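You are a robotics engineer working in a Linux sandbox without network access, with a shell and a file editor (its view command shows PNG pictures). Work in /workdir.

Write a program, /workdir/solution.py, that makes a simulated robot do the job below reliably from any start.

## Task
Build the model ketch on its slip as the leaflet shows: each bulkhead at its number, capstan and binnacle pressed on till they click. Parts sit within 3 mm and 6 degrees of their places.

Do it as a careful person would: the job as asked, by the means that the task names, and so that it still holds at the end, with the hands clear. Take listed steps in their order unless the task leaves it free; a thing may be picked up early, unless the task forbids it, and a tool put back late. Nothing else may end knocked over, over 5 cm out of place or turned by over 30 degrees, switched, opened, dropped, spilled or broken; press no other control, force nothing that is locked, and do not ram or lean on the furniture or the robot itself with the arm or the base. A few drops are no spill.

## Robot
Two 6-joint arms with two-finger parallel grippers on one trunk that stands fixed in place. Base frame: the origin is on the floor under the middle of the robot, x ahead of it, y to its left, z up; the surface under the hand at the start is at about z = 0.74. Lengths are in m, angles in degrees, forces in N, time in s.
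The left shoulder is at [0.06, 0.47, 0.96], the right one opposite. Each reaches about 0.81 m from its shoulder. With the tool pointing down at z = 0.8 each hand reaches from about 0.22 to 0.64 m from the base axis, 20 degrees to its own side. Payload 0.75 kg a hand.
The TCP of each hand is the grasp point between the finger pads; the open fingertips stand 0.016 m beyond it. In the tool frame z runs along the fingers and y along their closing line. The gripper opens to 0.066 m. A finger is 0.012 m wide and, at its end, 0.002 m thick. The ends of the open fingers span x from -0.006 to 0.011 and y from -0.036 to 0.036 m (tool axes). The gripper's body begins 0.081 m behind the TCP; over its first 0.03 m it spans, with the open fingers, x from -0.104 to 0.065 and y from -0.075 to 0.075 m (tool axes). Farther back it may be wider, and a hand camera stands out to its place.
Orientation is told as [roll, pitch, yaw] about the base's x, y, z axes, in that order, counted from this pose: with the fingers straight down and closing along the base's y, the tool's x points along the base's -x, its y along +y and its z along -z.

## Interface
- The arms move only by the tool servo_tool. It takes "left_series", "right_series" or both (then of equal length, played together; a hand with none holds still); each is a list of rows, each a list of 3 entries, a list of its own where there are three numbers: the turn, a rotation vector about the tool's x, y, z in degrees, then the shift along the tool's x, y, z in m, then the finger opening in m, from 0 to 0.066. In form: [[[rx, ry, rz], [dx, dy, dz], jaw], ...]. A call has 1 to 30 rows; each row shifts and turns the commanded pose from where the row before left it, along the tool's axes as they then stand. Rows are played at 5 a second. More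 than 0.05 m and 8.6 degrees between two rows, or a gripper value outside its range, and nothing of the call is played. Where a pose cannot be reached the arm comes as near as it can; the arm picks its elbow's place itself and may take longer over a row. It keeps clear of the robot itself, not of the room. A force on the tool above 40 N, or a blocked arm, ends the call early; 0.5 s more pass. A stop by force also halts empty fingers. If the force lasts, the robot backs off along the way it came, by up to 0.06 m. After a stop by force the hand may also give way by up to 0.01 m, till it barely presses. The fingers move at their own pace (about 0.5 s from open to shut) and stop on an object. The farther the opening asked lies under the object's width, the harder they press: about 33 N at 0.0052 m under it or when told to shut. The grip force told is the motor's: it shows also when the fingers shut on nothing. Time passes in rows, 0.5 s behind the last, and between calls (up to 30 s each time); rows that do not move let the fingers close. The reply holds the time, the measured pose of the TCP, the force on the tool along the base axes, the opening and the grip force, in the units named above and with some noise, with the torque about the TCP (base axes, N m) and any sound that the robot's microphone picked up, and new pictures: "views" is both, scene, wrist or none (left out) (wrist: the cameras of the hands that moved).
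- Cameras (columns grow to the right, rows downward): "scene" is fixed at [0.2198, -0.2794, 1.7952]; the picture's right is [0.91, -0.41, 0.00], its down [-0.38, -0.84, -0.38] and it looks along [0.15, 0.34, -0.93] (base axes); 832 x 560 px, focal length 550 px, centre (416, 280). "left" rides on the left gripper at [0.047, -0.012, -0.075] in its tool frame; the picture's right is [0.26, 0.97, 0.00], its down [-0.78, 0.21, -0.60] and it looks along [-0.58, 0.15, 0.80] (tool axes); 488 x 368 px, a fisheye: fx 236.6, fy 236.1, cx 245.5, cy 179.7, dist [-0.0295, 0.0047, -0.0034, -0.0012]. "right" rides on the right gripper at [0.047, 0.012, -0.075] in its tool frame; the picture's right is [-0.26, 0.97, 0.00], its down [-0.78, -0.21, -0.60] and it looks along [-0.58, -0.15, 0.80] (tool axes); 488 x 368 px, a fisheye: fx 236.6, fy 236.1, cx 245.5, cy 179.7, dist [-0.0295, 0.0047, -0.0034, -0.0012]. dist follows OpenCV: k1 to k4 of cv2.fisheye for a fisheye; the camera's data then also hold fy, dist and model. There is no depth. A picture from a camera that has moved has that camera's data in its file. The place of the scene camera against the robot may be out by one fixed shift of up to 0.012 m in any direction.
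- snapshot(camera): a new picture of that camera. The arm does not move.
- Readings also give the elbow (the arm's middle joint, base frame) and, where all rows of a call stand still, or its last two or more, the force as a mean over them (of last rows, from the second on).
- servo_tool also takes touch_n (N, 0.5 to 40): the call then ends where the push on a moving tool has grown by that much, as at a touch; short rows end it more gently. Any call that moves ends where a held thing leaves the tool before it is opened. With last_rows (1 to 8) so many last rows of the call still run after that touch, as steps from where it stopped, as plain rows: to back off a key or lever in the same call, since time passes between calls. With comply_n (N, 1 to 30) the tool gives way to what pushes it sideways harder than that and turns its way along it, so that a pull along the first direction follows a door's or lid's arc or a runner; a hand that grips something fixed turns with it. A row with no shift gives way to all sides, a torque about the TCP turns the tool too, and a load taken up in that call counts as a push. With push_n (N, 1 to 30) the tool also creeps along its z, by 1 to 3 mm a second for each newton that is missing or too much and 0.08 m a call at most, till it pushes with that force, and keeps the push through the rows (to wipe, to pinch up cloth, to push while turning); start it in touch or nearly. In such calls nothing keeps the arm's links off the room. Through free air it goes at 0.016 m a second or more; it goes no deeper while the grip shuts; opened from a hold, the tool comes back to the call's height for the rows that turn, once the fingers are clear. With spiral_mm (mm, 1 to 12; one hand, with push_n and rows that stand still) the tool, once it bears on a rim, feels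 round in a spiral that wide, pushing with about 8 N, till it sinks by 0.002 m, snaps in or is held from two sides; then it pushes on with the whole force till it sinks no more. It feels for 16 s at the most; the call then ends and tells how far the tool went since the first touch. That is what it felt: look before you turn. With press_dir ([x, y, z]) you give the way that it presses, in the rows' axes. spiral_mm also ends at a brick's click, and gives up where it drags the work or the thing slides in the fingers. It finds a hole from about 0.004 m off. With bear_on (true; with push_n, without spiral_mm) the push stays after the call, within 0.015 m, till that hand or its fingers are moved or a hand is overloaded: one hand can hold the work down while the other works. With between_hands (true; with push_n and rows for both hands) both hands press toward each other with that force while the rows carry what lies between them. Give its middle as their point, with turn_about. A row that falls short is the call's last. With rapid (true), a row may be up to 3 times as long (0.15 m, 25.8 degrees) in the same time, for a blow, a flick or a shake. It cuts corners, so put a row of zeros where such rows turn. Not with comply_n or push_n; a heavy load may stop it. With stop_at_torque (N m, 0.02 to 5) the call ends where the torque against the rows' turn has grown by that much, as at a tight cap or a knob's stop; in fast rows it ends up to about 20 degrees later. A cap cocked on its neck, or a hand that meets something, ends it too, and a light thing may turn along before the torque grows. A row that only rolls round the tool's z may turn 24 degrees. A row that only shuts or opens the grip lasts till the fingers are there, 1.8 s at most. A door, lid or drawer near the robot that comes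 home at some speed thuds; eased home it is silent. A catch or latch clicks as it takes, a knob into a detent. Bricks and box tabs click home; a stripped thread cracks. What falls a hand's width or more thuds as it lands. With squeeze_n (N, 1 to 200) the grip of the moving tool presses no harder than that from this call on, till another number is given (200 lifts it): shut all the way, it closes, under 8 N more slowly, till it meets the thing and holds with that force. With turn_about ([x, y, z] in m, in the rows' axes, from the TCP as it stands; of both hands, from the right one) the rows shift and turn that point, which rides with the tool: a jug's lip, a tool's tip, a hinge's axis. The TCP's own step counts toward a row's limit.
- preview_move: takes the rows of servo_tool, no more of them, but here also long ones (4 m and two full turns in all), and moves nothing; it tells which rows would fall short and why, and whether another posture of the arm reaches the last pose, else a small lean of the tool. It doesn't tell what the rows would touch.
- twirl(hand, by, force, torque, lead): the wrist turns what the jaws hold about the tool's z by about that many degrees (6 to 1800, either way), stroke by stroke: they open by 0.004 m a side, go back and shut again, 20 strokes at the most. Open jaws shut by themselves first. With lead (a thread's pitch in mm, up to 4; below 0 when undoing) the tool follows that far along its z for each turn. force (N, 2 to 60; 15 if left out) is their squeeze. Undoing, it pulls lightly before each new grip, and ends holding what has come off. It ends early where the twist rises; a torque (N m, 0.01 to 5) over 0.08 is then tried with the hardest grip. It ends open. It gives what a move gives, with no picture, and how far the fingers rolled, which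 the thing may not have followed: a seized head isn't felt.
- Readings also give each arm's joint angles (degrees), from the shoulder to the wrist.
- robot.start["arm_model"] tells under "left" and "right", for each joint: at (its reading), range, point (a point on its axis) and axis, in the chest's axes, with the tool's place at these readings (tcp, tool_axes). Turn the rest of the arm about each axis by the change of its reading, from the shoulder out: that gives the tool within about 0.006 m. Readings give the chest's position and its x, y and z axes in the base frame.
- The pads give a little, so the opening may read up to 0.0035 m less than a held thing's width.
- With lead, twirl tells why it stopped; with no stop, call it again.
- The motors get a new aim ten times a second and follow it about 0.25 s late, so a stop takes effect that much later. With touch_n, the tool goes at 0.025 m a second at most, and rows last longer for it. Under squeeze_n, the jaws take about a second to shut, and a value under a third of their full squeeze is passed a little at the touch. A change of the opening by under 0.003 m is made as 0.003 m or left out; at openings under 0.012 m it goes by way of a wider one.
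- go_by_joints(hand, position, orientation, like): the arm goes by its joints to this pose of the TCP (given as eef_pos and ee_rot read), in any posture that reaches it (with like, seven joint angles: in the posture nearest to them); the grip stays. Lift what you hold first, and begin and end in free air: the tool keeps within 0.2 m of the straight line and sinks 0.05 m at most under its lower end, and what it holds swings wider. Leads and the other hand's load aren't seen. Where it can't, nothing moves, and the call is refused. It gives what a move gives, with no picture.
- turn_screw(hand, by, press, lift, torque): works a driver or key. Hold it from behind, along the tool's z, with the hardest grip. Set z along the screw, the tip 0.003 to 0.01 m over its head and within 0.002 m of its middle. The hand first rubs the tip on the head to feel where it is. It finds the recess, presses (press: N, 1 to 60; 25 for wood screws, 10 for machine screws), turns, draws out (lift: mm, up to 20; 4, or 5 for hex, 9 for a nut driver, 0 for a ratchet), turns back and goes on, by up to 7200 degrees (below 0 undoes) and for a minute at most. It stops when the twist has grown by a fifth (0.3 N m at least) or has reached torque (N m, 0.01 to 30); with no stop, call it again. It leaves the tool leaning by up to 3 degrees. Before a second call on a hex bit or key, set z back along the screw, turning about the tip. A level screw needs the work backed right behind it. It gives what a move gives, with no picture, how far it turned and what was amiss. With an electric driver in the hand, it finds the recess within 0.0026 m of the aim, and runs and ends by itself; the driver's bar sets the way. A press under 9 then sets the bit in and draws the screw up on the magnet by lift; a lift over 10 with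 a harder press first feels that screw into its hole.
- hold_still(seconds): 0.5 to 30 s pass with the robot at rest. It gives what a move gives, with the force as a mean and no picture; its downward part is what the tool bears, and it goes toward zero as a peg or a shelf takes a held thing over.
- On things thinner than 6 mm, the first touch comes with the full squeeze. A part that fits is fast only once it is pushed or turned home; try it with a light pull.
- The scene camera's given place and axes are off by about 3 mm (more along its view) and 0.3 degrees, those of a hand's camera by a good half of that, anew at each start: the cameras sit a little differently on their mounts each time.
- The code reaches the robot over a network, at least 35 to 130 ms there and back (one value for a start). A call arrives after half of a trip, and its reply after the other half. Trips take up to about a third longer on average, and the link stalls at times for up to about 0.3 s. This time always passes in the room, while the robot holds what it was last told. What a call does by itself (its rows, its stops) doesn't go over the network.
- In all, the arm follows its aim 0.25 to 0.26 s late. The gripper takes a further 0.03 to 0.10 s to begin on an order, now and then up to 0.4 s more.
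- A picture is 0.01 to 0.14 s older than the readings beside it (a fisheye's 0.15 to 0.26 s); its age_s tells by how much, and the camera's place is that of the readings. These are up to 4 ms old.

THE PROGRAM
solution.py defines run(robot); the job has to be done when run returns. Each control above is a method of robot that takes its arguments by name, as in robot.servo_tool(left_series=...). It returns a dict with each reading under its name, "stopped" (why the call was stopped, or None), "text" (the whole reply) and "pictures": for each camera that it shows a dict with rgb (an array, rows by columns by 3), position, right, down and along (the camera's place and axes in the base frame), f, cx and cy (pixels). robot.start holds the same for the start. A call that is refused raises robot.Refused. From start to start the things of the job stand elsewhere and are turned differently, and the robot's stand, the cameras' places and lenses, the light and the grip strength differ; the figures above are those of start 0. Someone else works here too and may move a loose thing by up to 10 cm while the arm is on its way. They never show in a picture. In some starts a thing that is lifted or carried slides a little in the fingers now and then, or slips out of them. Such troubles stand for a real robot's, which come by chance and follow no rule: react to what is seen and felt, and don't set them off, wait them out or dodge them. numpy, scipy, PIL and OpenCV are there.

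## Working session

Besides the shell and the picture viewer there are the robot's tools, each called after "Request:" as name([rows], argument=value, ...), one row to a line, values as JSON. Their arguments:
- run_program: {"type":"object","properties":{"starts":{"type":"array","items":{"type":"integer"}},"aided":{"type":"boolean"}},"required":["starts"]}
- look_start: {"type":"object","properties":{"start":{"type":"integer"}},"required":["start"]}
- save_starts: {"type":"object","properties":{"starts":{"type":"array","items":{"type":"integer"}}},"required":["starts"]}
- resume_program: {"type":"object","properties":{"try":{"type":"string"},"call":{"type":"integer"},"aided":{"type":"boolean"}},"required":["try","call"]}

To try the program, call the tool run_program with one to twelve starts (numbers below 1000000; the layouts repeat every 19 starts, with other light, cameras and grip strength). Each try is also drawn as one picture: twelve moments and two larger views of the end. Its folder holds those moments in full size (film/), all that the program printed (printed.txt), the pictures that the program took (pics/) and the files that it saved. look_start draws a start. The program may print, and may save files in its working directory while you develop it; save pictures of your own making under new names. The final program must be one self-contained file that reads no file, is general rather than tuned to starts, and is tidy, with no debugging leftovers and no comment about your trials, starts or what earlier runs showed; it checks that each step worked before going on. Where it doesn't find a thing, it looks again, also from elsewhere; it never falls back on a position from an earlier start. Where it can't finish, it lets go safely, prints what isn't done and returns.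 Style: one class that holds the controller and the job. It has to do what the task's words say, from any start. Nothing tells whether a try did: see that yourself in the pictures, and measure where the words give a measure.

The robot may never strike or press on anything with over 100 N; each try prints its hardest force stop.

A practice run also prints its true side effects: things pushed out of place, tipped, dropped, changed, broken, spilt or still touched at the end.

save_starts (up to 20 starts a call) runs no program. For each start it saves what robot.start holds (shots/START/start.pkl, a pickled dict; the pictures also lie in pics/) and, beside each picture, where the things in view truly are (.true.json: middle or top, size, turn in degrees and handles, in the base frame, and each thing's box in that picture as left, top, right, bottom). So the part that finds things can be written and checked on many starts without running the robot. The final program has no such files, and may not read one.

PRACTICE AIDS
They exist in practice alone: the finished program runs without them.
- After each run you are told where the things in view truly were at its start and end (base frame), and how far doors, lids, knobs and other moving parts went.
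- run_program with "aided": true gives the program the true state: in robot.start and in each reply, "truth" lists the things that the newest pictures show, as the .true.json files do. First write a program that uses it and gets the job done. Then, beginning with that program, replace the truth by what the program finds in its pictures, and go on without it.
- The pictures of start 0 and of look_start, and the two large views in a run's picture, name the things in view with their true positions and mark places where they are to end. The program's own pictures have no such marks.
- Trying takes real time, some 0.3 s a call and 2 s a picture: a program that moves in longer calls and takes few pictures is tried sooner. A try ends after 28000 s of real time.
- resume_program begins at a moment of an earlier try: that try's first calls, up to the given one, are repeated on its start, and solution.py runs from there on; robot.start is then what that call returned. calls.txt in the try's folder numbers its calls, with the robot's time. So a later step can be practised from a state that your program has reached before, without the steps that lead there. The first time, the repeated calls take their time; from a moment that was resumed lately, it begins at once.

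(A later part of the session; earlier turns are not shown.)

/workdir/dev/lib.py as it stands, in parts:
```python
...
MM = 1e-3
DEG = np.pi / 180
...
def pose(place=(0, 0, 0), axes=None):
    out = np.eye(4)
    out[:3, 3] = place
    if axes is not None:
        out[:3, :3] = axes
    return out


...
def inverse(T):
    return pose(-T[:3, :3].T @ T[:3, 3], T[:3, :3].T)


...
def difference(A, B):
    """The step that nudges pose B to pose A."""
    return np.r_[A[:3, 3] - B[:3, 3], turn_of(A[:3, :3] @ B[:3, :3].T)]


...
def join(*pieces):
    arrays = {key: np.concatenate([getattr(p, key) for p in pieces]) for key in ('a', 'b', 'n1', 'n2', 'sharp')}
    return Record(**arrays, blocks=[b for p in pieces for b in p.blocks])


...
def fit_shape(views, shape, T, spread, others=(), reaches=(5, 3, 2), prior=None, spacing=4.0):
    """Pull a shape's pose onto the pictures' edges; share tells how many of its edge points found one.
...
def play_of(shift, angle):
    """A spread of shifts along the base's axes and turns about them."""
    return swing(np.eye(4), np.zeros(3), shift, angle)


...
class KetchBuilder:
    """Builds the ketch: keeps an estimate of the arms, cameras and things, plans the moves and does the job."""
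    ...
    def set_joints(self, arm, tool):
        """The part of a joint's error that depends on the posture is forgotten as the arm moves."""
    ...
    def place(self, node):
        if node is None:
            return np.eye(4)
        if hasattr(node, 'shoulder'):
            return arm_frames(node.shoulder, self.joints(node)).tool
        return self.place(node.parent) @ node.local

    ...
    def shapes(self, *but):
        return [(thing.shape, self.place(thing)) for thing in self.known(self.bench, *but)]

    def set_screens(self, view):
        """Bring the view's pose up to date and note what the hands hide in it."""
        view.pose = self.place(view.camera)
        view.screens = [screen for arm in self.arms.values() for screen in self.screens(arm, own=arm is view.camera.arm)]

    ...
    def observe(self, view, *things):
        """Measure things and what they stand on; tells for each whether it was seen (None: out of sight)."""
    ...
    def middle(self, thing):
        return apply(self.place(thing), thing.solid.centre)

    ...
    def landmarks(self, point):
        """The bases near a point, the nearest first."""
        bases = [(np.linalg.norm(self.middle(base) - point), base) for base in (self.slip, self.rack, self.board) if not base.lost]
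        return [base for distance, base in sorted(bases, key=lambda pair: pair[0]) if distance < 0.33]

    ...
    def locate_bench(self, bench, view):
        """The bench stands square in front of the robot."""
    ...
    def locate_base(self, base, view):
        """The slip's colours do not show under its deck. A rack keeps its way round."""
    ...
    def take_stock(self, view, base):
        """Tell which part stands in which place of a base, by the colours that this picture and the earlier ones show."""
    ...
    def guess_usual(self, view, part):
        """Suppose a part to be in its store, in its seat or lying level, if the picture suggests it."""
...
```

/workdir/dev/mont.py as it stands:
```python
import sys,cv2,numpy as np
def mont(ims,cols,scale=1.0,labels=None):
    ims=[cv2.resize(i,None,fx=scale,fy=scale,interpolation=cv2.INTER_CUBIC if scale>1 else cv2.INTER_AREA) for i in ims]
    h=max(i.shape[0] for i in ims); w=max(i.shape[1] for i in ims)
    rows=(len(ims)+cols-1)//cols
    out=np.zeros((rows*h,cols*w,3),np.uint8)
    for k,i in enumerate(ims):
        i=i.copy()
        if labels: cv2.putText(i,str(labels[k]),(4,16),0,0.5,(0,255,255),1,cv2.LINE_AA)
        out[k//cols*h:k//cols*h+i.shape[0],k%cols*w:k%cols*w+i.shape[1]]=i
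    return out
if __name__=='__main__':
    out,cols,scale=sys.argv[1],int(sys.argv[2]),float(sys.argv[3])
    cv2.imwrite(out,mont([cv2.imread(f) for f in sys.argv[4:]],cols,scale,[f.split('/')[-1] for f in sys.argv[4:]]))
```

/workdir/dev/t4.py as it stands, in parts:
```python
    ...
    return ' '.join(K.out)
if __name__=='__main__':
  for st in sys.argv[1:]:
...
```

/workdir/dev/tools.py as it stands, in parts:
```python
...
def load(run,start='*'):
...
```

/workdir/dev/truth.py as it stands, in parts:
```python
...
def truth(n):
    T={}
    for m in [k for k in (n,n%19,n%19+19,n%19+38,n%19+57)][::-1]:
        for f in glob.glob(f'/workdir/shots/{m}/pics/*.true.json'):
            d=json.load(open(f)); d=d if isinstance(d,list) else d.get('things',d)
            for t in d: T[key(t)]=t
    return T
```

```bash
cd /workdir && cat dev/use.sh dev/mk.sh dev/harness.py dev/m11.py dev/m5.py dev/c56.py dev/c57.py dev/tools.py 2>/dev/null | cut -c1-220; ls dev | tr '\n' ' '; ls runs | tail -30 | tr '\n' ' '
```

```text
cd /workdir; sh dev/mk.sh; cat dev/lib.py dev/harness.py dev/$1.py > solution.py; python3 -m pyflakes solution.py 2>/dev/null | head; python3 -c "import ast;ast.parse(open('solution.py').read())"
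cd /workdir; cat src/geo.py src/fit.py src/arm.py src/kit.py $( [ -f src/seek.py ] && echo src/seek.py ) src/world.py src/move.py $( [ -f src/find.py ] && echo src/find.py ) src/plan.py src/job.py > dev/lib.py


import pickle, time, traceback
np.set_printoptions(precision=1, suppress=True, linewidth=200)
WID={50:1,80:2,98:3,106:4,102:5,90:6,70:7}
def tkey(t):
    n=t['name']
    if n=='bulkhead': return 'bulkhead %d'%WID[round(t['size'][1]*1000)]
    return {'keel building slip':'slip','ship deck':'deck','ship cabin':'cabin','bulkhead board':'rack','ship fittings board':'board','ketch leaflet':'leaflet'}.get(n,n)
class Spy:
    def __init__(s,robot): s.r=robot; s.start=robot.start; s.Refused=robot.Refused; s.n=0; s.T={}; s.eat(robot.start); s.dev=None
    def eat(s,rep):
        for t in rep.get('truth',None) or []: s.T[tkey(t)]=t
    def __getattr__(s,name):
        f=getattr(s.r,name)
        def call(**kw):
            rep=f(**kw); s.n+=1; s.eat(rep)
            extra=[l for l in rep['text'].split('\n') if l and not l.startswith(('left_','right_','chest','time_s')) and 'joints allow' not in l] if name!='snapshot' else []
            if extra or rep.get('stopped'): s.dev.note('REPLY',name,rep.get('stopped'),extra)
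            return rep
        return call
class Dev(KetchBuilder):
    def __init__(s,robot):
        s.f=open('log.txt','w'); s.g=open('steps.txt','w'); s.shots=[]; s.t0=time.time(); spy=Spy(robot); spy.dev=s
        if RESUME:
            s.task=None; s.robot=spy; spy.n,st=pickle.load(open(RESUME,'rb')); vars(s).update(st)
            for n,k in make_kit().items():
                vars(s.things[n]).update(k)
                for f in('pressed','snags','picks'): vars(s.things[n]).setdefault(f,0)
        else: super().__init__(spy)
    def note(s,*a,file=None):
        print('[%d]'%s.robot.n,*['%.2f'%x if isinstance(x,float) else x for x in a],file=file or s.f,flush=True)
        if not file: s.note(*a,file=s.g)
    def snap(s,camera):
        v=super().snap(camera); v.n=s.robot.n; v.fits={}
        v.truth=dict(s.robot.T); s.shots.append(dict(n=v.n,cam=camera.name,view=v))
        if len(s.shots)>4: x=s.shots[-5]; x['view']=Record(**{k:w for k,w in vars(x['view']).items() if k not in('smooth','screens','camera','maps','tones','free')})
        return v
    def measure(s,view,thing,*a,**k):
        before=s.place(thing)
        fit=super().measure(view,thing,*a,**k); d=difference(fit.pose,before)
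        s.note('   see',view.camera.name,thing.name,'%.2f/%d'%(fit.share,fit.count),'ok' if fit.good else 'BAD','%.1fmm %.1fdeg'%(np.linalg.norm(d[:3])/MM,np.linalg.norm(d[3:])/DEG),file=s.g)
        if hasattr(view,'fits'):
            view.fits[thing.name]=(fit.pose,fit.share,fit.count); view.poses={t.name:s.place(t) for t in s.known()}
            view.hands={n:(a.width,s.place(a),a.held and a.held.name) for n,a in s.arms.items()}; view.pose=s.place(view.camera)
        return fit
    def step_down(s,arm,node,goal,step,*a,**k):
        super().step_down(arm,node,goal,step,*a,**k); d=difference(s.place(node),goal)
        s.note('      step',d[:3]/MM,d[3:]/DEG,'lag %.1f'%(s.lag(arm)/MM),'F',s.reply[arm.name+'_wrist_force'],'w %.1f'%(arm.width/MM),file=s.g)
    def taus(s,arm):
        fr=arm_frames(arm.shoulder,arm.q); F=np.array(s.reply[arm.name+'_wrist_force']); M=np.array(s.reply[arm.name+'_wrist_torque'])
        return np.cross(fr.axes,fr.tool[:3,3]-fr.points)@F+fr.axes@M
    def play(s,arm,aims,*a,**k):
        try: super().play(arm,aims,*a,**k)
        finally:
            if VERBOSE: s.note('        play',len(aims),'q',' '.join('%.2f'%x for x in arm.q/DEG),'lead',' '.join('%.2f'%x for x in (solve_joints(arm.shoulder,arm.aim)-arm.q)/DEG),'tau',' '.join('%.2f'%x for x in s.taus(
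    def press(s,arm,tool,force):
        super().press(arm,tool,force); d=difference(s.place(arm),tool)
        s.note('      press',d[:3]/MM,d[3:]/DEG,'lag %.1f'%(s.lag(arm)/MM),'F',s.reply[arm.name+'_wrist_force'],'w %.1f'%(arm.width/MM),file=s.g)
    def travel(s,arm,goal,*a):
        s.note('travel',arm.name,brief(goal),file=s.g)
        try: super().travel(arm,goal,*a)
        except RuntimeError as e:
            if 'no free' in str(e): s.stuck=(arm.name,goal); s.checkpoint('stuck%d'%s.robot.n)
            raise
    def true_err(s,thing):
        t=s.robot.T.get(thing.name)
        return '' if t is None else ((s.middle(thing)-t['centre'])/MM).round(1)
    def find(s,thing,*a):
        t=time.process_time(); super().find(thing,*a); s.note('found',thing.name,brief(s.place(thing)),s.true_err(thing),'%.0fs'%(time.process_time()-t))
    def feel_in(s,arm,part,goal):
        n=s.robot.n; r=super().feel_in(arm,part,goal); d=difference(s.place(part),goal); s.note('feel',r,s.robot.n-n,d[:3]/MM,'q3 %.0f'%(arm.q[2]/DEG)); return r
    def mount(s,part):
        if s.seated(part): return True
        s.checkpoint(part.name); ok=super().mount(part)
        m=s.misfit(part); s.note('MOUNTED' if ok else 'FAILED',part.name,m[:3]/MM,m[3:]/DEG,'sim %.0f cpu %.0f'%(s.reply['time_s'],time.process_time())); return ok
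    def persist(s,thing,done,step,*a):
        def f(t):
            try: step(t)
            except Exception as e: s.note('TROUBLE',repr(e)); raise
        return super().persist(thing,done,f,*a)
    def survey(s):
        super().survey(); s.note('SURVEY sim %.0f'%s.reply['time_s'],[a.errors[0]/DEG for a in s.arms.values()]); s.checkpoint('survey')
    def review(s,parts):
        n=s.robot.n; super().review(parts); s.note('review',s.robot.n-n,[p.name for p in parts if not s.seated(p)]); s.checkpoint('review%d'%s.robot.n)
    def bring_home(s,base):
        s.note('home',base.name,(difference(s.place(base),base.home)*(1e3,1e3,1,1,1,1/DEG))[[0,1,5]],s.true_err(base)); super().bring_home(base)
    def checkpoint(s,tag):
        st={k:v for k,v in vars(s).items() if k not in('robot','f','g','shots','t0')}; st['reply']={k:v for k,v in s.reply.items() if k!='pictures'}
        pickle.dump((s.robot.n,st),open('cp_%s.pkl'%tag.replace(' ',''),'wb')); s.note('== checkpoint',tag)
    def save(s):
        out=[]
        for x in s.shots:
            v=x['view']; out.append({k:getattr(v,k) for k in vars(v) if k not in('smooth','screens','camera','maps','tones','free')}|dict(cam=x['cam']))
        pickle.dump(out,open('shots.pkl','wb')); pickle.dump(s.robot.T,open('truth.pkl','wb')); s.note('calls',s.robot.n,'pictures',len(out),'sim %.0f'%s.reply['time_s'],'real %.0f'%(time.time()-s.t0),'cpu %.0f'%time.pro
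    def from_truth(s):
        for a in s.arms.values(): s.rest(a)
        v=s.snap(s.scene); T=s.robot.T
        flat=((2*MM,2*MM,.3*MM),(.1*DEG,.1*DEG,1*DEG))
        fp=lambda t,z,dy=0: flat_pose(*t['centre'][:2],z,(t['yaw']+dy)*DEG)
        s.put(s.slip,None,fp(T['slip'],TABLE),*flat); s.put(s.rack,None,fp(T['bulkhead 5'],TABLE),*flat)
        s.put(s.board,None,fp(T['deck'],TABLE)@pose((.002,-.048,0)),*flat)
        for k,n in enumerate([3,6,1,5,7,2,4]): s.put(s.things['bulkhead %d'%n],s.rack,pose((RACK_PLACES[k]*MM,0,MAT*MM)),(.3*MM,1*MM,.2*MM),(.3*DEG,.5*DEG,.3*DEG))
        s.put(s.things['deck'],None,fp(T['deck'],.748)@pose((.003,0,0)),*flat)
        for n in('short mast','tall mast','cabin','dinghy','capstan','binnacle'):
            t=T[n]; P=fp(t,t['foot_top_z'][0])
            if n=='binnacle' and t['tilt']>60: P=pose(t['centre'],turn(X*90*DEG))@pose((0,0,-.016))
            s.put(s.things[n],None,P,(1.5*MM,1.5*MM,.5*MM),(.5*DEG,.5*DEG,2*DEG))
        s.put(s.bench,None,flat_pose(*(s.place(s.board)[:2,3]+(.187,.333)),TABLE,0),(.02,.02,.3*MM),(.05*DEG,.05*DEG,1*DEG))
        for b in(s.slip,s.rack,s.board,s.bench): s.measure(v,b,.3)
def brief(x):
    if isinstance(x,Record): return getattr(x,'name','rec')
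    if isinstance(x,np.ndarray): return '(%.3f %.3f %.3f y%.0f t%.0f)'%(*x[:3,3],yaw_of(x)/DEG,np.arccos(min(abs(x[2,2]),1))/DEG) if x.shape==(4,4) else 'arr'
    if isinstance(x,(tuple,list)): return '['+' '.join(map(brief,x[:4]))+']' if not(x and isinstance(x[0],list)) else 'list'
    return '%.2f'%x if isinstance(x,float) else 'fn' if callable(x) else str(x)
def traced(name,short):
    def f(s,*a,**k):
        t=time.process_time(); n=s.robot.n
        if not name.startswith('plan'): s.note(name,*map(brief,a),file=None if short else s.g)
        r=getattr(KetchBuilder,name)(s,*a,**k)
        if name.startswith('plan'): s.note(name,*map(brief,a),'->',brief(r),'%.1fs'%(time.process_time()-t),file=None if short else s.g)
        return r
    if hasattr(KetchBuilder,name): setattr(Dev,name,f)
for n in('plan_carry','plan_pick','plan_stand','plan_relay','plan_tow','drag','put_down','examine','verify','hand_over','plan_detour','press_on','plan_press','set_aside'): traced(n,True)
for n in('take','fit','look','overview','close_in','see_held','push_home','let_go','check_seat','withdraw','plan_fit','recover'): traced(n,False)
RESUME=None
VERBOSE=False
def run(robot):
    d=Dev(robot)
    try: main(d)
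    except Exception: d.note(traceback.format_exc())
    d.save(); print('\n'*3000)
def run(robot):
    d=Dev(robot)
    try:
        ok=d.persist(d.bench, lambda _: all(arm.calibrated for arm in d.arms.values()), lambda _: d.survey(), 14)
        d.overview()
        E={t.name:(d.middle(t)-d.robot.T[t.name]['centre'])/MM for t in [d.slip,d.rack,d.board]+d.parts if t.name in d.robot.T}
        d.note('ERRORS',' '.join('%s=%.0f'%(n.replace('bulkhead ','b'),np.linalg.norm(e)) for n,e in E.items()))
        d.note('LOST',[t.name for t in d.things.values() if t.lost],'unseen',[t.name for t in d.parts if t.name not in E])
        M=d.rack.stock; k,j=linear_sum_assignment(M,maximize=True); B=d.board.stock
        d.note('STOCK',''.join(map(str,np.argsort(j)+1)),'min %.2f margin %.2f masts %.2f %.2f'%(M[k,j].min(),np.min([M[a,b]-np.delete(M[:,b],a).max() for a,b in zip(k,j)]),B[0,0]+B[1,1]-B[0,1]-B[1,0],min(B[0,0],B[1,1]))
    except Exception: d.note(traceback.format_exc())
    d.save(); print('\n'*3000)
def main(d):
    if RESUME: d.read(d.robot.start)
    d.note('UNDONE',d.build())
import sys,glob,re
for d in sorted(glob.glob(f'/workdir/runs/{sys.argv[1]}_start*')):
    t=open(d+'/log.txt').read(); g=lambda k:(re.findall(r'\] '+k+' (.*)',t) or [''])[-1]
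    E={n:int(e) for n,e in re.findall(r'([a-z0-9 ]+?)=(\d+)',g('ERRORS'))}
    print(d.split('_start')[1],g('STOCK'),'| x%d'%t.count('examine'),'n'+g('calls').split()[0],'max',max(E.values(),default=None),{n.strip():e for n,e in E.items() if e>11} or '',g('LOST').replace("[] unseen []",''),re.f
from tools import *
run,st,name=sys.argv[1:4]; ns=list(map(int,sys.argv[4:])); name=name.replace('_',' ')
K=restore(f'../runs/{run}_start{st}/cp_survey.pkl'); V=load(int(run),st); p=K.things[name]; p.known=False
get=lambda n:min(V,key=lambda v:abs(v.n-n)); ims=[]
for a,b in zip(ns[::2],ns[1::2]):
    vs=[get(a),get(b)]; t=vs[1].truth[name]; key=p.keys[0]
    pts=np.array(t['centre'])+grid_points(*[np.arange(-.021,.022,.003)]*3); pt=K.key_spots(vs,p,key,pts,1)
    print(t['centre'],pt)
    f=any_attitude(vs,p,key,pt[0] if pt else np.array(t['centre']),K.shapes(p)); print('   fit',[v.n for v in vs],apply(f.pose,p.solid.centre),f.pose[:3,2],'%.2f %.2f'%(f.share,f.score),[round(1e3*clearance([(p.solid,f.p
    for v in vs: v.poses[name]=f.pose; ims+=[show(v,[name],110,3),show(v,[name],110,3,False)]
grid(ims,4,'../v/a.png')
import sys,pickle,json,time
sys.path[:0]=['/workdir/src','/workdir/dev']
from lib import *
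from mont import mont

np.set_printoptions(precision=3,suppress=True,linewidth=170)
def rectify(view,T,u,v,level,axes=(X,Y,Z),res=5,grid=10):
    """T: object pose in camera frame; u,v ranges in mm; v runs upward"""
    uu,vv=np.meshgrid(np.arange(u[0],u[1],1/res),np.arange(v[1],v[0],-1/res))
    P=(uu[...,None]*axes[0]+vv[...,None]*axes[1]+level*axes[2])*MM
    px=project(view,apply(T,P)).astype(np.float32)
    im=cv2.remap(view.rgb[:,:,::-1],px,None,cv2.INTER_CUBIC)
    return im
def gridify(im,u,v,res,grid=10):
    im=np.ascontiguousarray(im.astype(np.uint8));o=im.copy()
    for a in range(int(np.ceil(u[0]/grid))*grid,int(u[1]),grid):
        x=int(round((a-u[0])*res));cv2.line(o,(x,0),(x,im.shape[0]),(255,255,0),1)
    for a in range(int(np.ceil(v[0]/grid))*grid,int(v[1]),grid):
        y=int(round((v[1]-a)*res));cv2.line(o,(0,y),(im.shape[1],y),(255,255,0),1)
    im=cv2.addWeighted(im,.7,o,.3,0)
    for a in range(int(np.ceil(u[0]/grid))*grid,int(u[1]),grid):
        cv2.putText(im,str(a),(int((a-u[0])*res)+1,12),0,.38,(255,0,255),1,cv2.LINE_AA)
    for a in range(int(np.ceil(v[0]/grid))*grid,int(v[1]),grid):
        cv2.putText(im,str(a),(1,int((v[1]-a)*res)-1),0,.38,(255,0,255),1,cv2.LINE_AA)
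    return im
def overlay(view,items,scale=2,crop=None,spacing=3.0):
    im=cv2.resize(view.rgb[:,:,::-1],None,fx=scale,fy=scale,interpolation=cv2.INTER_CUBIC)
    for k,(sh,T) in enumerate(items):
        e=edge_points(view,sh,T,[o for j,o in enumerate(items) if j!=k],spacing=spacing,apart=0)
        for p in e.pixels:
            cv2.circle(im,tuple(((p+.5)*scale*16-8).astype(int)),16,[(0,255,0),(255,0,255),(255,255,0),(0,0,255)][k%4],-1,cv2.LINE_AA,4)
    if crop is not None:
        x0,y0,x1,y1=[int(c*scale) for c in crop]; im=im[max(y0,0):y1,max(x0,0):x1]
    return im
def bundle(make,par,obs,free,iters=4,reach=2,verbose=True,spacing=3.0,fixpose=False):
    """obs: list of Record(view,pose[,others]); make(par)->shape; per-view free pose; shared shape parameters"""
    for it in range(iters):
        sh=make(par);alt=[make({**par,k:par[k]+0.02}) for k in free]
        H=np.eye(len(free))/3.0**2;g=np.zeros(len(free));back=[];res=[]
        for o in obs:
            v=o.view;T=o.pose
            e=edge_points(v,sh,T,getattr(o,'others',()),spacing,apart=min(3.0,1.1*spacing))
            if len(e.points)<8: back.append(None);continue
            off,w=find_edges(v,e.pixels,e.normal,reach);w=w/(1+(off/(0.25*reach))**2)**2
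            seen=apply(T,e.points);Jp=edge_rows(v,T,e.points,e.normal);G=Jp[:,:3]
            pt=lambda s:s.a[e.edge]+e.share[:,None]*(s.b-s.a)[e.edge]
            Js=np.stack([np.sum(((pt(a)-e.points)@T[:3,:3].T)*G,1)/0.02 for a in alt],1) if free else np.zeros((len(w),0))
            A=Jp.T@(Jp*w[:,None])+np.diag([1e4]*3+[1e2]*3)*(1e9 if fixpose else 1);B=Jp.T@(Js*w[:,None]);b=Jp.T@(w*off)
            if hasattr(o,'prior'): W=np.diag(.5**2/o.sigma**2);A=A+W;b=b+W@difference(o.prior,T)
            Ai=np.linalg.inv(A);H+=Js.T@(Js*w[:,None])-B.T@Ai@B;g+=Js.T@(w*off)-B.T@Ai@b;back.append((Ai,B,b));res.append(off[w>0.1])
        d=np.linalg.solve(H,g)
        for k,x in zip(free,d): par[k]+=x
        for o,bk in zip(obs,back):
            if bk: o.pose=nudged(o.pose,bk[0]@(bk[2]-bk[1]@d))
    res=np.concatenate(res)
    if verbose: print('rms %.3f n %d'%(res.std(),len(res)),' '.join('%s=%.2f(%.2f)'%(k,par[k],s*.3) for k,s in zip(free,np.sqrt(np.diag(np.linalg.inv(H))))))
    return par
# finger mask from the per-pixel maximum over many pictures
def still_mask(S):
    m=np.percentile(np.array([s['pic']['rgb'].max(2) for s in S]),85,axis=0)<105
    return m
from kin import rpy,fk,ik,qread
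def finger_screen(w):
    ps=[]
    for s in(-1,1):
        for pts in ([(x,y,h) for h,xs,ys in((-21,(-4,8),(-1,3)),(0,(-12,11),(0,11)),(30,(-26,17),(2,27)),(48,(-31,19),(3,31))) for x in xs for y in ys],
                    [(x,y,h) for h,xs in((29,(10,18)),(38,(10,28)),(50,(10,28)),(58,(10,23))) for x in xs for y in(3,31)],
                    [(x,y,h) for x in(-28,23) for y in(4,32) for h in(46,80)]):
            ps.append(screen([(x,s*(y+w/2/MM),-h) for x,y,h in pts]))
    ps.append(screen([(x,y,-h) for x in(-38,25) for y in(-76,76) for h in(69,100)]))
    return join(*ps)
def hand_view(s):
    v=make_view(s['pic']);h=s['cam'];r=s['rep']
    v.tool=inverse(v.pose)@pose(r[h+'_eef_pos'],rpy(*r[h+'_ee_rot']));v.w=r[h+'_width']
    v.screens=[(finger_screen(v.w),v.tool)]
    return v
def show_mask(v):
    px=np.stack(np.meshgrid(np.arange(488),np.arange(368)),-1).reshape(-1,2)
    sh,T=v.screens[0];B=inverse(T)
    m=hidden(sh,B[:3,3],apply(B,pixel_rays(v,px)*.5)).reshape(368,488)
    im=v.rgb[:,:,::-1].copy();im[m&(cv2.erode(m.astype(np.uint8),np.ones((3,3)))==0)]=(0,255,0);return im
CAL={('005_start7','left'):([1.94,-0.824,0.262,-4.808,0.376,2.711],[0.92,0.256,1.525,0.176,0.021,0.124])}
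def calibrated(run,s):
    v=hand_view(s);h=s['cam'];d=pickle.load(open(f'/workdir/runs/{run}/log.pkl','rb'))[0][1];am=d['arm_model'][h]
    M=inverse(pose(np.array(am['tcp'])+[0,0,.96],np.array(am['tool_axes'])))@make_view(d['pictures'][h]).told
    t=v.told@inverse(M);v.q=ik(h,t[:3,3],t[:3,:3]);v.M=M
    if (run,h) in CAL:
        o,m=map(np.array,CAL[run,h]);v.pose=pose(*fk(h,v.q+o*DEG))@nudged(M,np.r_[m[:3]*MM,m[3:]*DEG])
    return v
class Replay:
    def __init__(s,run): s.start=pickle.load(open(f'/workdir/runs/{run}/log.pkl','rb'))[0][1]
def replay_view(K,s):
    K.read(s['rep']);cam=K.scene if s['cam']=='scene' else K.arms[s['cam']].camera
    v=K.take_view(cam,s['pic']);K.set_screens(v);return v
KIT=None
def load(run,start='*'):
    import glob
    global KIT
    KIT=KIT or make_kit()
    out=[]
    for s in pickle.load(open(glob.glob(f'/workdir/runs/{run:03d}_start{start}')[0]+'/shots.pkl','rb')):
        v=Record(**s); v.smooth=cv2.GaussianBlur(v.rgb.astype(np.float32),(0,0),.6)
        v.maps={}
        if run<=15 and hasattr(v,'poses'): v.poses={k:v.pose@T for k,T in v.poses.items()}; v.hands={k:(w,v.pose@T,h) for k,(w,T,h) in v.hands.items()}
        v.screens=[(hand_screen(round(w,3),n==v.cam),T) for n,(w,T,_) in getattr(v,'hands',{}).items()]; out.append(v)
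    return out
def show(v,names,size=200,scale=3,dots=True,centre=None):
    items=[(KIT[n]['shape'],v.poses[n]) for n in names if n in v.poses]
    n=centre or names[0]; c=project(v,apply(v.poses[n],KIT[n]['solid'].centre)); h,w=v.rgb.shape[:2]
    x0=int(np.clip(c[0]-size/2,0,w-size)); y0=int(np.clip(c[1]-size/2,0,h-size))
    im=overlay(v,items if dots else [],scale,(x0,y0,x0+size,y0+size)).copy(); cv2.putText(im,f'{v.n} {v.cam}',(4,14),0,.5,(0,255,255),1,cv2.LINE_AA); return im
def grid(ims,cols,path):
    h=max(i.shape[0] for i in ims); w=max(i.shape[1] for i in ims); rows=-(-len(ims)//cols); o=np.zeros((rows*h,cols*w,3),np.uint8)
    for k,i in enumerate(ims): o[k//cols*h:k//cols*h+i.shape[0],k%cols*w:k%cols*w+i.shape[1]]=i
    cv2.imwrite(path,o)
def restore(path):
    K=KetchBuilder.__new__(KetchBuilder); n,st=pickle.load(open(path,'rb')); vars(K).update(st)
    for nm,k in make_kit().items():
        vars(K.things[nm]).update(k)
        for f in('pressed','snags','picks'): vars(K.things[nm]).setdefault(f,0)
    for b in(K.slip,K.rack): vars(b).setdefault('home',K.place(b))
    return K
V7.pkl a2.py base0.py base1.py c1.py c10.py c11.py c12.py c13.py c14.py c15.py c16.py c2.py c20.py c21.py c22.py c23.py c24.py c25.py c26.py c27.py c28.py c29.py c3.py c30.py c31.py c32.py c33.py c34.py c35.py c36.py c37.py c38.py c39.py c4.py c40.py c41.py c42.py c43.py c44.py c45.py c5.py c50.py c51.py c52.py c53.py c54.py c55.py c56.py c57.py c6.py c7.py c8.py c9.py e1.py e2.py e3.py e4.py e5.py e6.py e7.py e8.py e9.py ed.py fake.py harness.py kin.py kin0.py lg.py lg.sh lib.py m1.py m10.py m11.py m2.py m3.py m4.py m5.py m6.py m7.py m8.py m9.py mk.sh mont.py obs_slip.pkl obs_slip2.pkl old_rays.txt p1.py par.sh shapes.py t1.py t2.py t3.py t4.py tools.py truth.py use.sh 031_start8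 032_start1 032_start10 032_start11 032_start12 032_start14 032_start15 032_start16 032_start17 032_start9 033_start100 033_start101 033_start102 033_start103 033_start104 033_start105 033_start106 033_start107 034_start101 034_start107 034_start200 034_start201 034_start202 034_start203 034_start204 034_start205 034_start206 034_start207 034_start208 034_start209 
```

```bash
cd /workdir && grep -v travel runs/034_start207/steps.txt | cut -c1-150 | head -90; python3 dev/c56.py 034
```

```text
[0] overview
[5]    see scene bench 0.96/372 ok 0.4mm 0.2deg
[5] found bench (0.640 0.057 0.740 y0 t0)  2s
[5]    see scene slip 0.76/276 ok 0.4mm 0.0deg
[5] found slip (0.479 0.049 0.740 y-83 t0) [-3.6  8.4 -0.1] 3s
[5]    see scene board 0.89/88 ok 0.1mm 0.0deg
[5] found board (0.449 -0.272 0.740 y0 t0) [-6.  17.7  0. ] 2s
[5]    see scene rack 0.69/258 ok 0.6mm 0.1deg
[5] found rack (0.468 0.412 0.740 y4 t0)  2s
[5]    see scene deck 0.93/75 ok 1.2mm 0.8deg
[5] look arr [slip] [] [0.20 0.26] [left]
[7]    see left slip 0.85/390 ok 1.9mm 0.1deg
[7]    see left board 0.63/53 ok 1.3mm 0.1deg
[7] look arr [slip] [arr] [0.20 0.26] [left]
[9]    see left slip 0.71/453 ok 5.0mm 0.1deg
[9]    see left board 0.51/118 ok 1.6mm 0.2deg
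[9] look arr [rack] [] [0.20 0.26] [left]
[11]    see left rack 0.76/356 ok 3.6mm 0.2deg
[11] look arr [rack] [arr] [0.20 0.26] [left]
[14]    see left rack 0.66/450 ok 5.3mm 0.5deg
[14] look arr [slip] [] [0.20 0.26] [right]
[16]    see right slip 0.84/512 ok 0.4mm 0.1deg
[16]    see right board 0.47/91 BAD 3.4mm 0.6deg
[16] look arr [slip] [arr] [0.20 0.26] [right]
[18]    see right slip 0.65/266 ok 3.9mm 0.5deg
[18]    see right board 0.56/42 ok 0.3mm 0.1deg
[18] look arr [board] [] [0.20 0.26] [right]
[20]    see right board 0.58/165 ok 5.3mm 1.0deg
[20]    see right slip 0.00/0 BAD 0.0mm 0.0deg
[20] look arr [board] [arr] [0.20 0.26] [right]
[23]    see right board 0.43/156 BAD 10.7mm 1.4deg
[23]    see right slip 0.71/74 ok 7.7mm 0.6deg
[23] examine rec capstan rec (0.442 -0.320 0.771 y-130 t0)
[23] look arr [capstan] []
[25]    see right board 0.45/119 BAD 8.8mm 1.0deg
[25] look arr [capstan] [arr]
[28]    see right board 0.69/85 ok 6.7mm 0.7deg
[28]    see right capstan 0.73/96 ok 0.2mm 0.1deg
[28] found capstan (0.435 -0.318 0.747 y91 t1) [-2.4  9.3 -0.7] 4s
[28] examine rec binnacle rec (0.512 -0.408 0.742 y142 t0)
[28] look arr [binnacle] []
[30]    see right board 0.52/245 ok 0.2mm 0.6deg
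[30] look arr [binnacle] [arr]
[32]    see right board 0.35/141 BAD 7.1mm 1.0deg
[32] examine rec binnacle rec (0.511 -0.403 0.774 y-28 t0)
[32] look arr [binnacle] []
[34]    see right board 0.33/134 BAD 6.8mm 0.6deg
[34] look arr [binnacle] [arr]
[37]    see right board 0.63/263 ok 6.3mm 0.8deg
[37] overview
[40] look arr
[42]    see right board 0.52/90 ok 5.1mm 0.5deg
[42] look arr
[44]    see right board 0.79/140 ok 3.8mm 0.3deg
[44]    see right slip 0.49/195 BAD 1.8mm 0.3deg
[44] examine rec binnacle rec (0.463 0.016 0.758 y-5 t90)
[44] look arr [binnacle] []
[46]    see left slip 0.63/365 ok 2.3mm 0.7deg
[46]    see left board 0.48/26 BAD 0.5mm 0.1deg
[46] look arr [binnacle] [arr]
[48]    see left slip 0.86/401 ok 1.3mm 0.4deg
[48]    see left board 0.41/129 BAD 0.1mm 0.0deg
[48] look arr
[50]    see left slip 0.86/376 ok 0.9mm 0.1deg
[50]    see left rack 0.00/0 BAD 0.0mm 0.0deg
[50] examine rec binnacle rec (0.501 -0.172 0.758 y-109 t90)
[50] look arr [binnacle] []
[52]    see right board 0.98/188 ok 2.3mm 0.4deg
[52]    see right slip 0.25/230 BAD 1.9mm 0.2deg
[52] look arr [binnacle] [arr]
[55]    see right board 0.63/219 ok 2.9mm 0.7deg
[55]    see right slip 0.66/369 ok 3.1mm 0.2deg
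[55] examine rec binnacle rec (0.531 -0.154 0.758 y1 t90)
[55] look arr [binnacle] []
[58]    see right board 0.96/102 ok 1.3mm 0.2deg
[58]    see right slip 0.38/278 BAD 0.6mm 0.1deg
[58] look arr [binnacle] [arr]
[61]    see right board 0.66/216 ok 2.0mm 0.5deg
[61]    see right slip 0.67/293 ok 0.8mm 0.0deg
[61] look arr
[63]    see left rack 0.73/290 ok 2.7mm 0.3deg
[63] overview 1
[68] examine rec cabin rec (0.301 -0.325 0.732 y-153 t0)
[68] look arr [cabin] []
[70]    see right board 0.55/148 ok 3.5mm 0.5deg
[70] look arr [cabin] [arr]
[72]    see right board 0.70/73 ok 2.5mm 0.5deg
[72]    see right cabin 0.81/95 ok 2.2mm 0.9deg
[72] found cabin (0.299 -0.332 0.746 y-164 t1) [-1.2  4.9 -1.5] 6s
[72] examine rec dinghy rec (0.377 -0.392 0.750 y-150 t0)
101 3615724 min 0.97 margin 0.64 masts 0.34 0.72 | x4 n46 max 4   
107 3615724 min 0.90 margin 0.56 masts 0.34 0.51 | x7 n60 max 6   
200 3615724 min 0.58 margin 0.47 masts 0.55 0.82 | x4 n47 max 7   
201 3615724 min 0.36 margin 0.27 masts 1.13 0.95 | x5 n50 max 6   
202 3615724 min 0.68 margin 0.40 masts 0.87 0.74 | x4 n45 max 6   
203 3615724 min 0.73 margin 0.67 masts 0.44 0.70 | x4 n45 max 6   
204 3615724 min 0.75 margin 0.65 masts 0.56 0.73 | x5 n49 max 11   
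205 3615724 min 0.75 margin 0.57 masts 0.83 0.99 | x4 n47 max 3   
206 3615724 min 1.39 margin 1.20 masts 0.74 0.70 | x5 n48 max 7   
207 3615724 min 1.14 margin 0.84 masts 0.23 0.72 | x8 n79 max 257 {'binnacle': 257} ['binnacle'] unseen [] 
208 3615724 min 1.12 margin 0.78 masts 0.67 0.88 | x4 n46 max 7   
209 3615724 min 0.67 margin 0.27 masts 0.50 0.89 | x4 n46 max 10   
```

```bash
cd /workdir; cp -r src bak/ctx11; for d in runs/034_start*; do echo "$d: $(grep -E 'see (left|right) (slip|rack|board)' $d/steps.txt | head -26 | awk '$5!="0.00/0"{split($5,a,"/"); sub("mm","",$7); printf "%s%s:%d/%d(%.0f) ", toupper(substr($3,1,1)),substr($4,1,1),a[1]*100,a[2],$7}')" | cut -c15-; done; cat dev/ed.py
```

```text
101: Ls:79/414(3) Ls:78/462(2) Lr:86/349(3) Lr:78/211(1) Rs:76/579(2) Rs:82/440(5) Rb:70/166(0) Rb:84/232(2) Rb:70/157(1) Rb:66/191(2) Rb:61/207(1) Rb:70/122(1) Rb:91/69(2) Rb:70/59(1) Rb:94/35(0) Rb:81/81(0) 
107: Ls:80/367(2) Lb:67/29(1) Ls:82/478(5) Lb:75/130(2) Lr:76/374(4) Lr:80/378(5) Rs:84/448(3) Rs:65/406(3) Rb:69/97(1) Rb:75/155(5) Rs:56/123(1) Rb:78/195(5) Rs:75/286(2) Rb:67/145(2) Rb:80/129(2) Rb:77/210(1) Rb:69/123(1) Rb:98/120(2) Rb:78/135(1) Rb:77/119(0) Rb:82/141(1) Rb:88/128(1) Rb:96/21(0) Rb:82/71(2) Rb:100/57(1) 
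200: Ls:75/463(5) Ls:73/485(3) Lr:60/369(4) Lr:71/384(4) Rs:74/440(2) Rs:82/486(4) Rb:76/161(3) Rb:50/160(6) Rb:71/165(8) Rb:66/59(2) Rb:83/96(1) Rb:71/206(1) Rb:74/174(0) Rb:98/59(2) Rb:68/175(2) Rb:77/120(0) 
201: Ls:92/494(2) Lr:81/97(2) Ls:78/382(3) Lr:82/72(0) Lr:81/427(2) Lr:82/396(4) Ls:39/23(0) Rs:85/478(1) Rs:72/320(6) Rb:84/189(9) Rb:78/196(7) Rb:66/252(1) Rb:70/130(3) Rb:57/174(1) Rb:87/137(2) Rb:80/16(3) Rb:50/73(0) Rb:80/132(4) Rb:72/132(0) Rb:95/88(2) Rb:80/134(2) 
202: Ls:83/596(6) Lb:31/91(1) Ls:73/371(3) Lr:77/402(1) Lr:65/288(6) Rs:89/563(0) Rs:73/528(2) Rb:66/30(0) Rb:75/173(7) Rs:54/156(0) Rb:64/203(2) Rs:55/239(1) Rb:75/142(2) Rb:73/189(3) Rb:82/82(2) Rb:57/184(1) Rb:82/106(4) Rb:53/61(0) Rb:90/97(2) Rb:66/110(2) 
203: Ls:85/564(4) Lr:79/107(1) Lb:64/83(2) Ls:75/465(6) Lr:62/9(0) Lb:73/63(2) Lr:80/354(4) Ls:57/106(2) Lr:79/385(3) Rs:77/437(2) Rr:78/81(1) Rs:77/377(1) Rr:73/48(0) Rb:56/113(1) Rb:86/126(4) Rb:67/215(3) Rs:49/147(2) Rb:71/272(2) Rb:78/94(2) Rb:86/183(2) Rb:65/81(2) Rb:54/22(2) Rb:61/148(1) 
204: Ls:72/557(9) Lr:54/67(1) Ls:72/384(8) Lr:66/296(5) Ls:35/169(0) Lr:64/312(3) Ls:39/77(1) Rs:80/494(2) Rr:68/104(1) Rs:84/350(4) Rr:71/89(0) Rb:82/133(5) Rb:85/129(3) Rb:76/38(2) Rb:71/81(3) Rb:71/173(4) Rb:79/126(1) Rb:74/146(1) Rb:74/115(1) Rb:66/29(1) Rb:70/151(2) Rb:91/71(0) Rb:87/200(2) 
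205: Ls:84/544(5) Lb:82/50(1) Ls:79/538(6) Lb:73/114(0) Lr:75/489(2) Lr:71/392(5) Rs:77/429(1) Rb:92/65(2) Rs:74/376(3) Rb:86/35(0) Rb:76/174(2) Rb:63/142(1) Rs:73/148(0) Rb:73/170(2) Rb:69/145(1) Rb:73/103(2) Rb:66/167(1) Rb:80/89(0) Rb:66/76(1) Rb:88/118(2) Rb:60/213(1) 
206: Ls:89/463(2) Ls:78/364(4) Lb:57/17(0) Lr:70/444(5) Lr:76/430(2) Rs:88/432(3) Rb:57/75(0) Rs:69/343(4) Rb:70/13(0) Rb:76/177(3) Rb:70/192(5) Rs:57/270(1) Rb:59/258(1) Rb:57/52(3) Rb:78/77(0) Rb:73/128(2) Rb:97/109(2) Rs:63/171(1) Rb:82/146(2) Rs:38/97(1) Rb:93/61(0) Rb:67/149(2) Rb:65/183(0) Rb:56/154(0) 
207: Ls:85/390(2) Lb:63/53(1) Ls:71/453(5) Lb:51/118(2) Lr:76/356(4) Lr:66/450(5) Rs:84/512(0) Rb:47/91(3) Rs:65/266(4) Rb:56/42(0) Rb:57/165(5) Rb:43/156(11) Rs:71/74(8) Rb:45/119(9) Rb:69/85(7) Rb:52/245(0) Rb:35/141(7) Rb:33/134(7) Rb:63/263(6) Rb:52/90(5) Rb:79/140(4) Rs:49/195(2) Ls:63/365(2) Lb:48/26(0) Ls:86/401(1) 
208: Ls:77/461(3) Ls:81/481(11) Lr:72/395(5) Lr:73/252(4) Rs:83/574(1) Rs:70/407(5) Rb:74/164(1) Rb:57/164(1) Rb:60/172(0) Rb:70/110(2) Rb:56/129(5) Rb:70/197(2) Rb:83/29(1) Rb:61/97(2) Rb:96/83(1) Rb:84/91(2) 
209: Ls:76/446(1) Ls:80/478(1) Lr:72/387(6) Lr:65/410(3) Rs:74/385(2) Rs:86/430(2) Rb:79/157(4) Rb:84/204(5) Rb:77/162(1) Rb:81/105(3) Rb:73/129(0) Rb:78/170(0) Rb:87/27(1) Rb:74/155(4) Rb:77/116(1) Rb:81/92(1) 
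def sub(p,*pairs):
    p='/workdir/src/'+p if '/' not in p else p
    s=open(p).read()
    for a,b in zip(pairs[::2],pairs[1::2]):
        assert s.count(a)==1,(p,a,s.count(a)); s=s.replace(a,b)
    open(p,'w').write(s)
def cut(p,start,end,new):
    """replace from start (inclusive) up to end (exclusive; None = end of file)"""
    p='/workdir/src/'+p if '/' not in p else p
    s=open(p).read(); assert s.count(start)==1,(p,start,s.count(start)); i=s.index(start); j=len(s) if end is None else s.index(end,i+1)
    open(p,'w').write(s[:i]+new+s[j:])
```

Request:
save_starts(starts=[100,101,102,103,104,105,106,107,200,201,202,203,204,205,206,207,208,209])

```text
shots/100: start.pkl, pics/000_scene.true.json, pics/000_right.true.json, pics/000_left.true.json
shots/101: start.pkl, pics/000_scene.true.json, pics/000_right.true.json, pics/000_left.true.json
shots/102: start.pkl, pics/000_scene.true.json, pics/000_right.true.json, pics/000_left.true.json
shots/103: start.pkl, pics/000_scene.true.json, pics/000_right.true.json, pics/000_left.true.json
shots/104: start.pkl, pics/000_scene.true.json, pics/000_right.true.json, pics/000_left.true.json
shots/105: start.pkl, pics/000_scene.true.json, pics/000_right.true.json, pics/000_left.true.json
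shots/106: start.pkl, pics/000_scene.true.json, pics/000_right.true.json, pics/000_left.true.json
shots/107: start.pkl, pics/000_scene.true.json, pics/000_right.true.json, pics/000_left.true.json
shots/200: start.pkl, pics/000_scene.true.json, pics/000_right.true.json, pics/000_left.true.json
shots/201: start.pkl, pics/000_scene.true.json, pics/000_right.true.json, pics/000_left.true.json
shots/202: start.pkl, pics/000_scene.true.json, pics/000_right.true.json, pics/000_left.true.json
shots/203: start.pkl, pics/000_scene.true.json, pics/000_right.true.json, pics/000_left.true.json
shots/204: start.pkl, pics/000_scene.true.json, pics/000_right.true.json, pics/000_left.true.json
shots/205: start.pkl, pics/000_scene.true.json, pics/000_right.true.json, pics/000_left.true.json
shots/206: start.pkl, pics/000_scene.true.json, pics/000_right.true.json, pics/000_left.true.json
shots/207: start.pkl, pics/000_scene.true.json, pics/000_right.true.json, pics/000_left.true.json
shots/208: start.pkl, pics/000_scene.true.json, pics/000_right.true.json, pics/000_left.true.json
shots/209: start.pkl, pics/000_scene.true.json, pics/000_right.true.json, pics/000_left.true.json
```

```bash
cd /workdir && ls shots | tr '\n' ' '; ls runs | grep -E '^03[1-4]' | tr '\n' ' '; cd dev; python3 - <<'E'
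from tools import *
V=load(34,207); v=V[3]; print([k for k in vars(v)]); print(v.truth.keys()); print(v.truth['slip']); print(v.truth['board'])
E
```

```text
0 1 10 100 1005 101 102 103 104 105 106 107 11 12 13 14 15 16 17 18 19 2 20 200 201 202 203 204 205 206 207 208 209 21 24 3 38 4 43 5 6 62 7 8 9 031_start0 031_start1 031_start3 031_start4 031_start5 031_start6 031_start7 031_start8 032_start1 032_start10 032_start11 032_start12 032_start14 032_start15 032_start16 032_start17 032_start9 033_start100 033_start101 033_start102 033_start103 033_start104 033_start105 033_start106 033_start107 034_start101 034_start107 034_start200 034_start201 034_start202 034_start203 034_start204 034_start205 034_start206 034_start207 034_start208 034_start209 ['rgb', 'fisheye', 'focal', 'centre', 'dist', 'told', 'pose', 'n', 'fits', 'truth', 'sight', 'poses', 'hands', 'cam', 'smooth', 'maps', 'screens']
dict_keys(['slip', 'bulkhead 1', 'bulkhead 2', 'bulkhead 3', 'bulkhead 4', 'bulkhead 5', 'bulkhead 6', 'bulkhead 7', 'deck', 'cabin', 'dinghy', 'short mast', 'tall mast', 'capstan', 'binnacle', 'board', 'leaflet', 'rack'])
{'name': 'keel building slip', 'centre': [0.483, 0.041, 0.791], 'size': [0.38, 0.1, 0.102], 'yaw': -83.0, 'tilt': 0, 'foot_top_z': [0.74, 0.842]}
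{'name': 'ship fittings board', 'centre': [0.455, -0.29, 0.755], 'size': [0.22, 0.33, 0.03], 'yaw': -90.0, 'tilt': 0, 'foot_top_z': [0.74, 0.77]}
```

```bash
cd /workdir/dev && cat > c60.py <<'E'
"""offline replay of the calibration; usage: c60.py policy k n"""
from tools import *
import glob,os,copy
class R: pass
def prep(run,st):
    V=load(run,st); V=[v for v in V if hasattr(v,'hands')]
    n=pickle.load(open(f'../runs/{run:03d}_start{st}/cp_survey.pkl','rb'))[0]
    V=[v for v in V if v.n<=n][:26]
    f=f'/tmp/k_{run}_{st}.pkl'
    if os.path.exists(f): K=pickle.load(open(f,'rb'))
    else:
        r=R(); r.start=pickle.load(open(f'../shots/{st}/start.pkl','rb')); K=KetchBuilder(r); K.robot=None; K.reply=None
        for a in K.arms.values(): a.mount0=a.camera.local.copy()
        v=V[0]; stand(K,v)
        K.locate_bench(K.bench,v)
        for b in(K.slip,K.board,K.rack): assert K.locate_base(b,v); K.take_stock(v,b)
        K.guess_usual(v,K.deck); pickle.dump(K,open(f,'wb'))
    return K,[v for v in V[1:] if v.cam!='scene']
def stand(K,v):
    for n,a in K.arms.items():
        a.width=v.hands[n][0]
        K.set_joints(a,v.told@inverse(a.mount0) if n==v.cam else v.hands[n][1])
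    v.camera=K.scene if v.cam=='scene' else K.arms[v.cam].camera; K.set_screens(v)
def rel_err(K,T,b):
    d=K.middle(b)-K.middle(K.slip); t=np.subtract(T[b.name]['centre'],T['slip']['centre'])
    return abs(np.linalg.norm(d[:2])-np.linalg.norm(t[:2]))/MM
def replay(run,st,policy,verbose=False):
    K,V=prep(run,st); out=[]; sh=[]; steps=[]; parts=[]
    m0=KetchBuilder.measure
    def measure(view,thing,*a,**k):
        b=K.place(thing); f=m0(K,view,thing,*a,**k); d=np.linalg.norm(difference(f.pose,b)[:3])/MM
        if f.count: out.append('%s%s:%d/%d(%.0f)%s'%(view.cam[0].upper(),thing.name[0],f.share*100,f.count,d,'' if f.good else '!'))
        if f.count>60 and i>=8: sh.append(f.share); steps.append(d)
        return f
    K.measure=measure
    for i,v in enumerate(V):
        stand(K,v); first=K.things[next(iter(v.fits))] if v.fits else None
        if first is None: continue
        point=K.middle(first) if i<8 else v.pose[:3,3]+v.sight*0.17
        policy(K,v,i,first,point)
        if i==3: K.arms['left'].calibrated=True
        if i==7: K.arms['right'].calibrated=True
        for n,(T,s,c) in v.fits.items():
            if n in('capstan','binnacle','cabin','dinghy') and i>8 and s>.5:
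                T0=v.pose@inverse(v.old)@T
                f=fit_shape([V[i-1],v],K.things[n].shape,T0,play_of(2*MM,5*DEG),K.shapes(K.things[n]),(6,4,3,2,2),spacing=2.5); parts.append(f.share)
    T=V[0].truth
    line='%d/%s share %.2f step %.1f/%.0f parts %s rel %.0f %.0f'%(run,st,np.mean(sh),np.mean(steps),np.max(steps),(np.array(parts)*100).astype(int),rel_err(K,T,K.board),rel_err(K,T,K.rack) if 'rack' in T else -1)
    print(line,' '.join(out) if verbose else '',flush=True)
    return np.mean(sh),np.mean(steps),np.mean(parts) if parts else np.nan,rel_err(K,T,K.board)
_load=load
def load(*a):
    V=_load(*a)
    for v in V: v.old=v.pose.copy()
    return V
def old(K,v,i,base,point): K.observe(v,*K.landmarks(point))
def solo(K,v,i,base,point): K.observe(v,*([base] if i<8 else K.landmarks(point)))
def near(K,v,i,base,point): K.observe(v,*([base] if i<8 else K.landmarks(point)[:1]))
ALL=[(int(d[8:11]),d.split('start')[1]) for d in sorted(glob.glob('../runs/03[2-4]_start*')) if os.path.exists(d+'/shots.pkl')]
if __name__=='__main__':
    pol=globals()[sys.argv[1]]
    some=[(r,s) for r,s in ALL if s in sys.argv[2:]] or ALL
    res=np.array([replay(r,s,pol,len(some)<6) for r,s in some]); print(sys.argv[1],np.nanmean(res,0))
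E
time python3 c60.py old 207; time python3 c60.py solo 207
```

```text
34/207 share 0.61 step 3.2/10 parts [39] rel 7 -1 Ls:84/466(2) Lb:63/53(1) Ls:70/455(4) Lb:52/117(1) Lr:74/361(4) Lr:66/451(5) Rs:84/502(0) Rb:43/91(3)! Rs:63/263(6) Rb:55/42(0) Rb:56/168(5) Rb:39/159(11)! Rs:68/71(8) Rb:41/118(10)! Rb:71/82(6) Rb:51/259(0) Rb:38/153(7)! Rb:42/160(8)! Rb:63/263(7) Rb:60/90(5) Rb:79/141(4) Rs:47/208(2)! Ls:63/370(2) Lb:43/28(1)! Ls:86/412(1) Lb:41/127(0)! Ls:84/385(1) Rb:97/195(2) Rs:19/232(1)! Rb:65/228(3) Rs:65/372(3) Rb:95/102(1) Rs:35/319(1)! Rb:65/233(2) Rs:63/236(1) Lr:72/293(3) Rb:50/164(3)
old [0.61  3.174 0.393 7.321]
34/207 share 0.69 step 2.3/9 parts [63] rel 4 -1 Ls:84/466(2) Ls:69/398(3) Lr:75/360(4) Lr:65/448(5) Rs:83/518(0) Rs:64/271(5) Rb:68/174(10) Rb:53/147(9) Rb:59/115(9) Rb:76/89(4) Rb:61/271(5) Rb:59/153(2) Rb:64/167(1) Rb:70/260(1) Rb:87/92(2) Rb:82/142(2) Rs:50/209(0) Ls:64/380(3) Lb:22/25(0)! Ls:85/415(1) Lb:54/135(2) Ls:85/398(1) Rb:97/195(0) Rs:39/227(3)! Rb:59/227(3) Rs:62/378(3) Rb:95/103(0) Rs:62/293(2) Rb:61/237(2) Rs:64/239(1) Lr:72/324(4) Rb:70/162(2)
solo [0.691 2.319 0.631 3.518]
real	0m21.838s
user	0m20.810s
sys	0m0.964s

real	0m10.889s
user	0m10.371s
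sys	0m0.438s
```

```bash
cd /workdir/dev && (time python3 c60.py old > /tmp/old.txt) 2>&1 | grep real; python3 c60.py solo > /tmp/solo.txt & python3 c60.py near > /tmp/near.txt; wait; paste <(cut -c1-62 /tmp/old.txt) <(cut -d' ' -f3,5,7- /tmp/solo.txt) <(cut -d' ' -f3,5,7- /tmp/near.txt) | column -t -s$'\t'
```

```text
real	1m13.685sTraceback (most recent call last):
  File "/workdir/dev/c60.py", line 63, in <module>
    res=np.array([replay(r,s,pol,len(some)<6) for r,s in some]); print(sys.argv[1],np.nanmean(res,0))
                  ~~~~~~^^^^^^^^^^^^^^^^^^^^^
  File "/workdir/dev/c60.py", line 48, in replay
    line='%d/%s share %.2f step %.1f/%.0f parts %s rel %.0f %.0f'%(run,st,np.mean(sh),np.mean(steps),np.max(steps),(np.array(parts)*100).astype(int),rel_err(K,T,K.board),rel_err(K,T,K.rack) if 'rack' in T else -1)
                                                                                                                                                     ~~~~~~~^^^^^^^^^^^^^
  File "/workdir/dev/c60.py", line 25, in rel_err
    d=K.middle(b)-K.middle(K.slip); t=np.subtract(T[b.name]['centre'],T['slip']['centre'])
                                                  ~^^^^^^^^
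KeyError: 'board'
Traceback (most recent call last):
  File "/workdir/dev/c60.py", line 63, in <module>
    res=np.array([replay(r,s,pol,len(some)<6) for r,s in some]); print(sys.argv[1],np.nanmean(res,0))
                  ~~~~~~^^^^^^^^^^^^^^^^^^^^^
  File "/workdir/dev/c60.py", line 48, in replay
    line='%d/%s share %.2f step %.1f/%.0f parts %s rel %.0f %.0f'%(run,st,np.mean(sh),np.mean(steps),np.max(steps),(np.array(parts)*100).astype(int),rel_err(K,T,K.board),rel_err(K,T,K.rack) if 'rack' in T else -1)
                                                                                                                                                     ~~~~~~~^^^^^^^^^^^^^
  File "/workdir/dev/c60.py", line 25, in rel_err
    d=K.middle(b)-K.middle(K.slip); t=np.subtract(T[b.name]['centre'],T['slip']['centre'])
                                                  ~^^^^^^^^
KeyError: 'board'
bash: column: command not found
```

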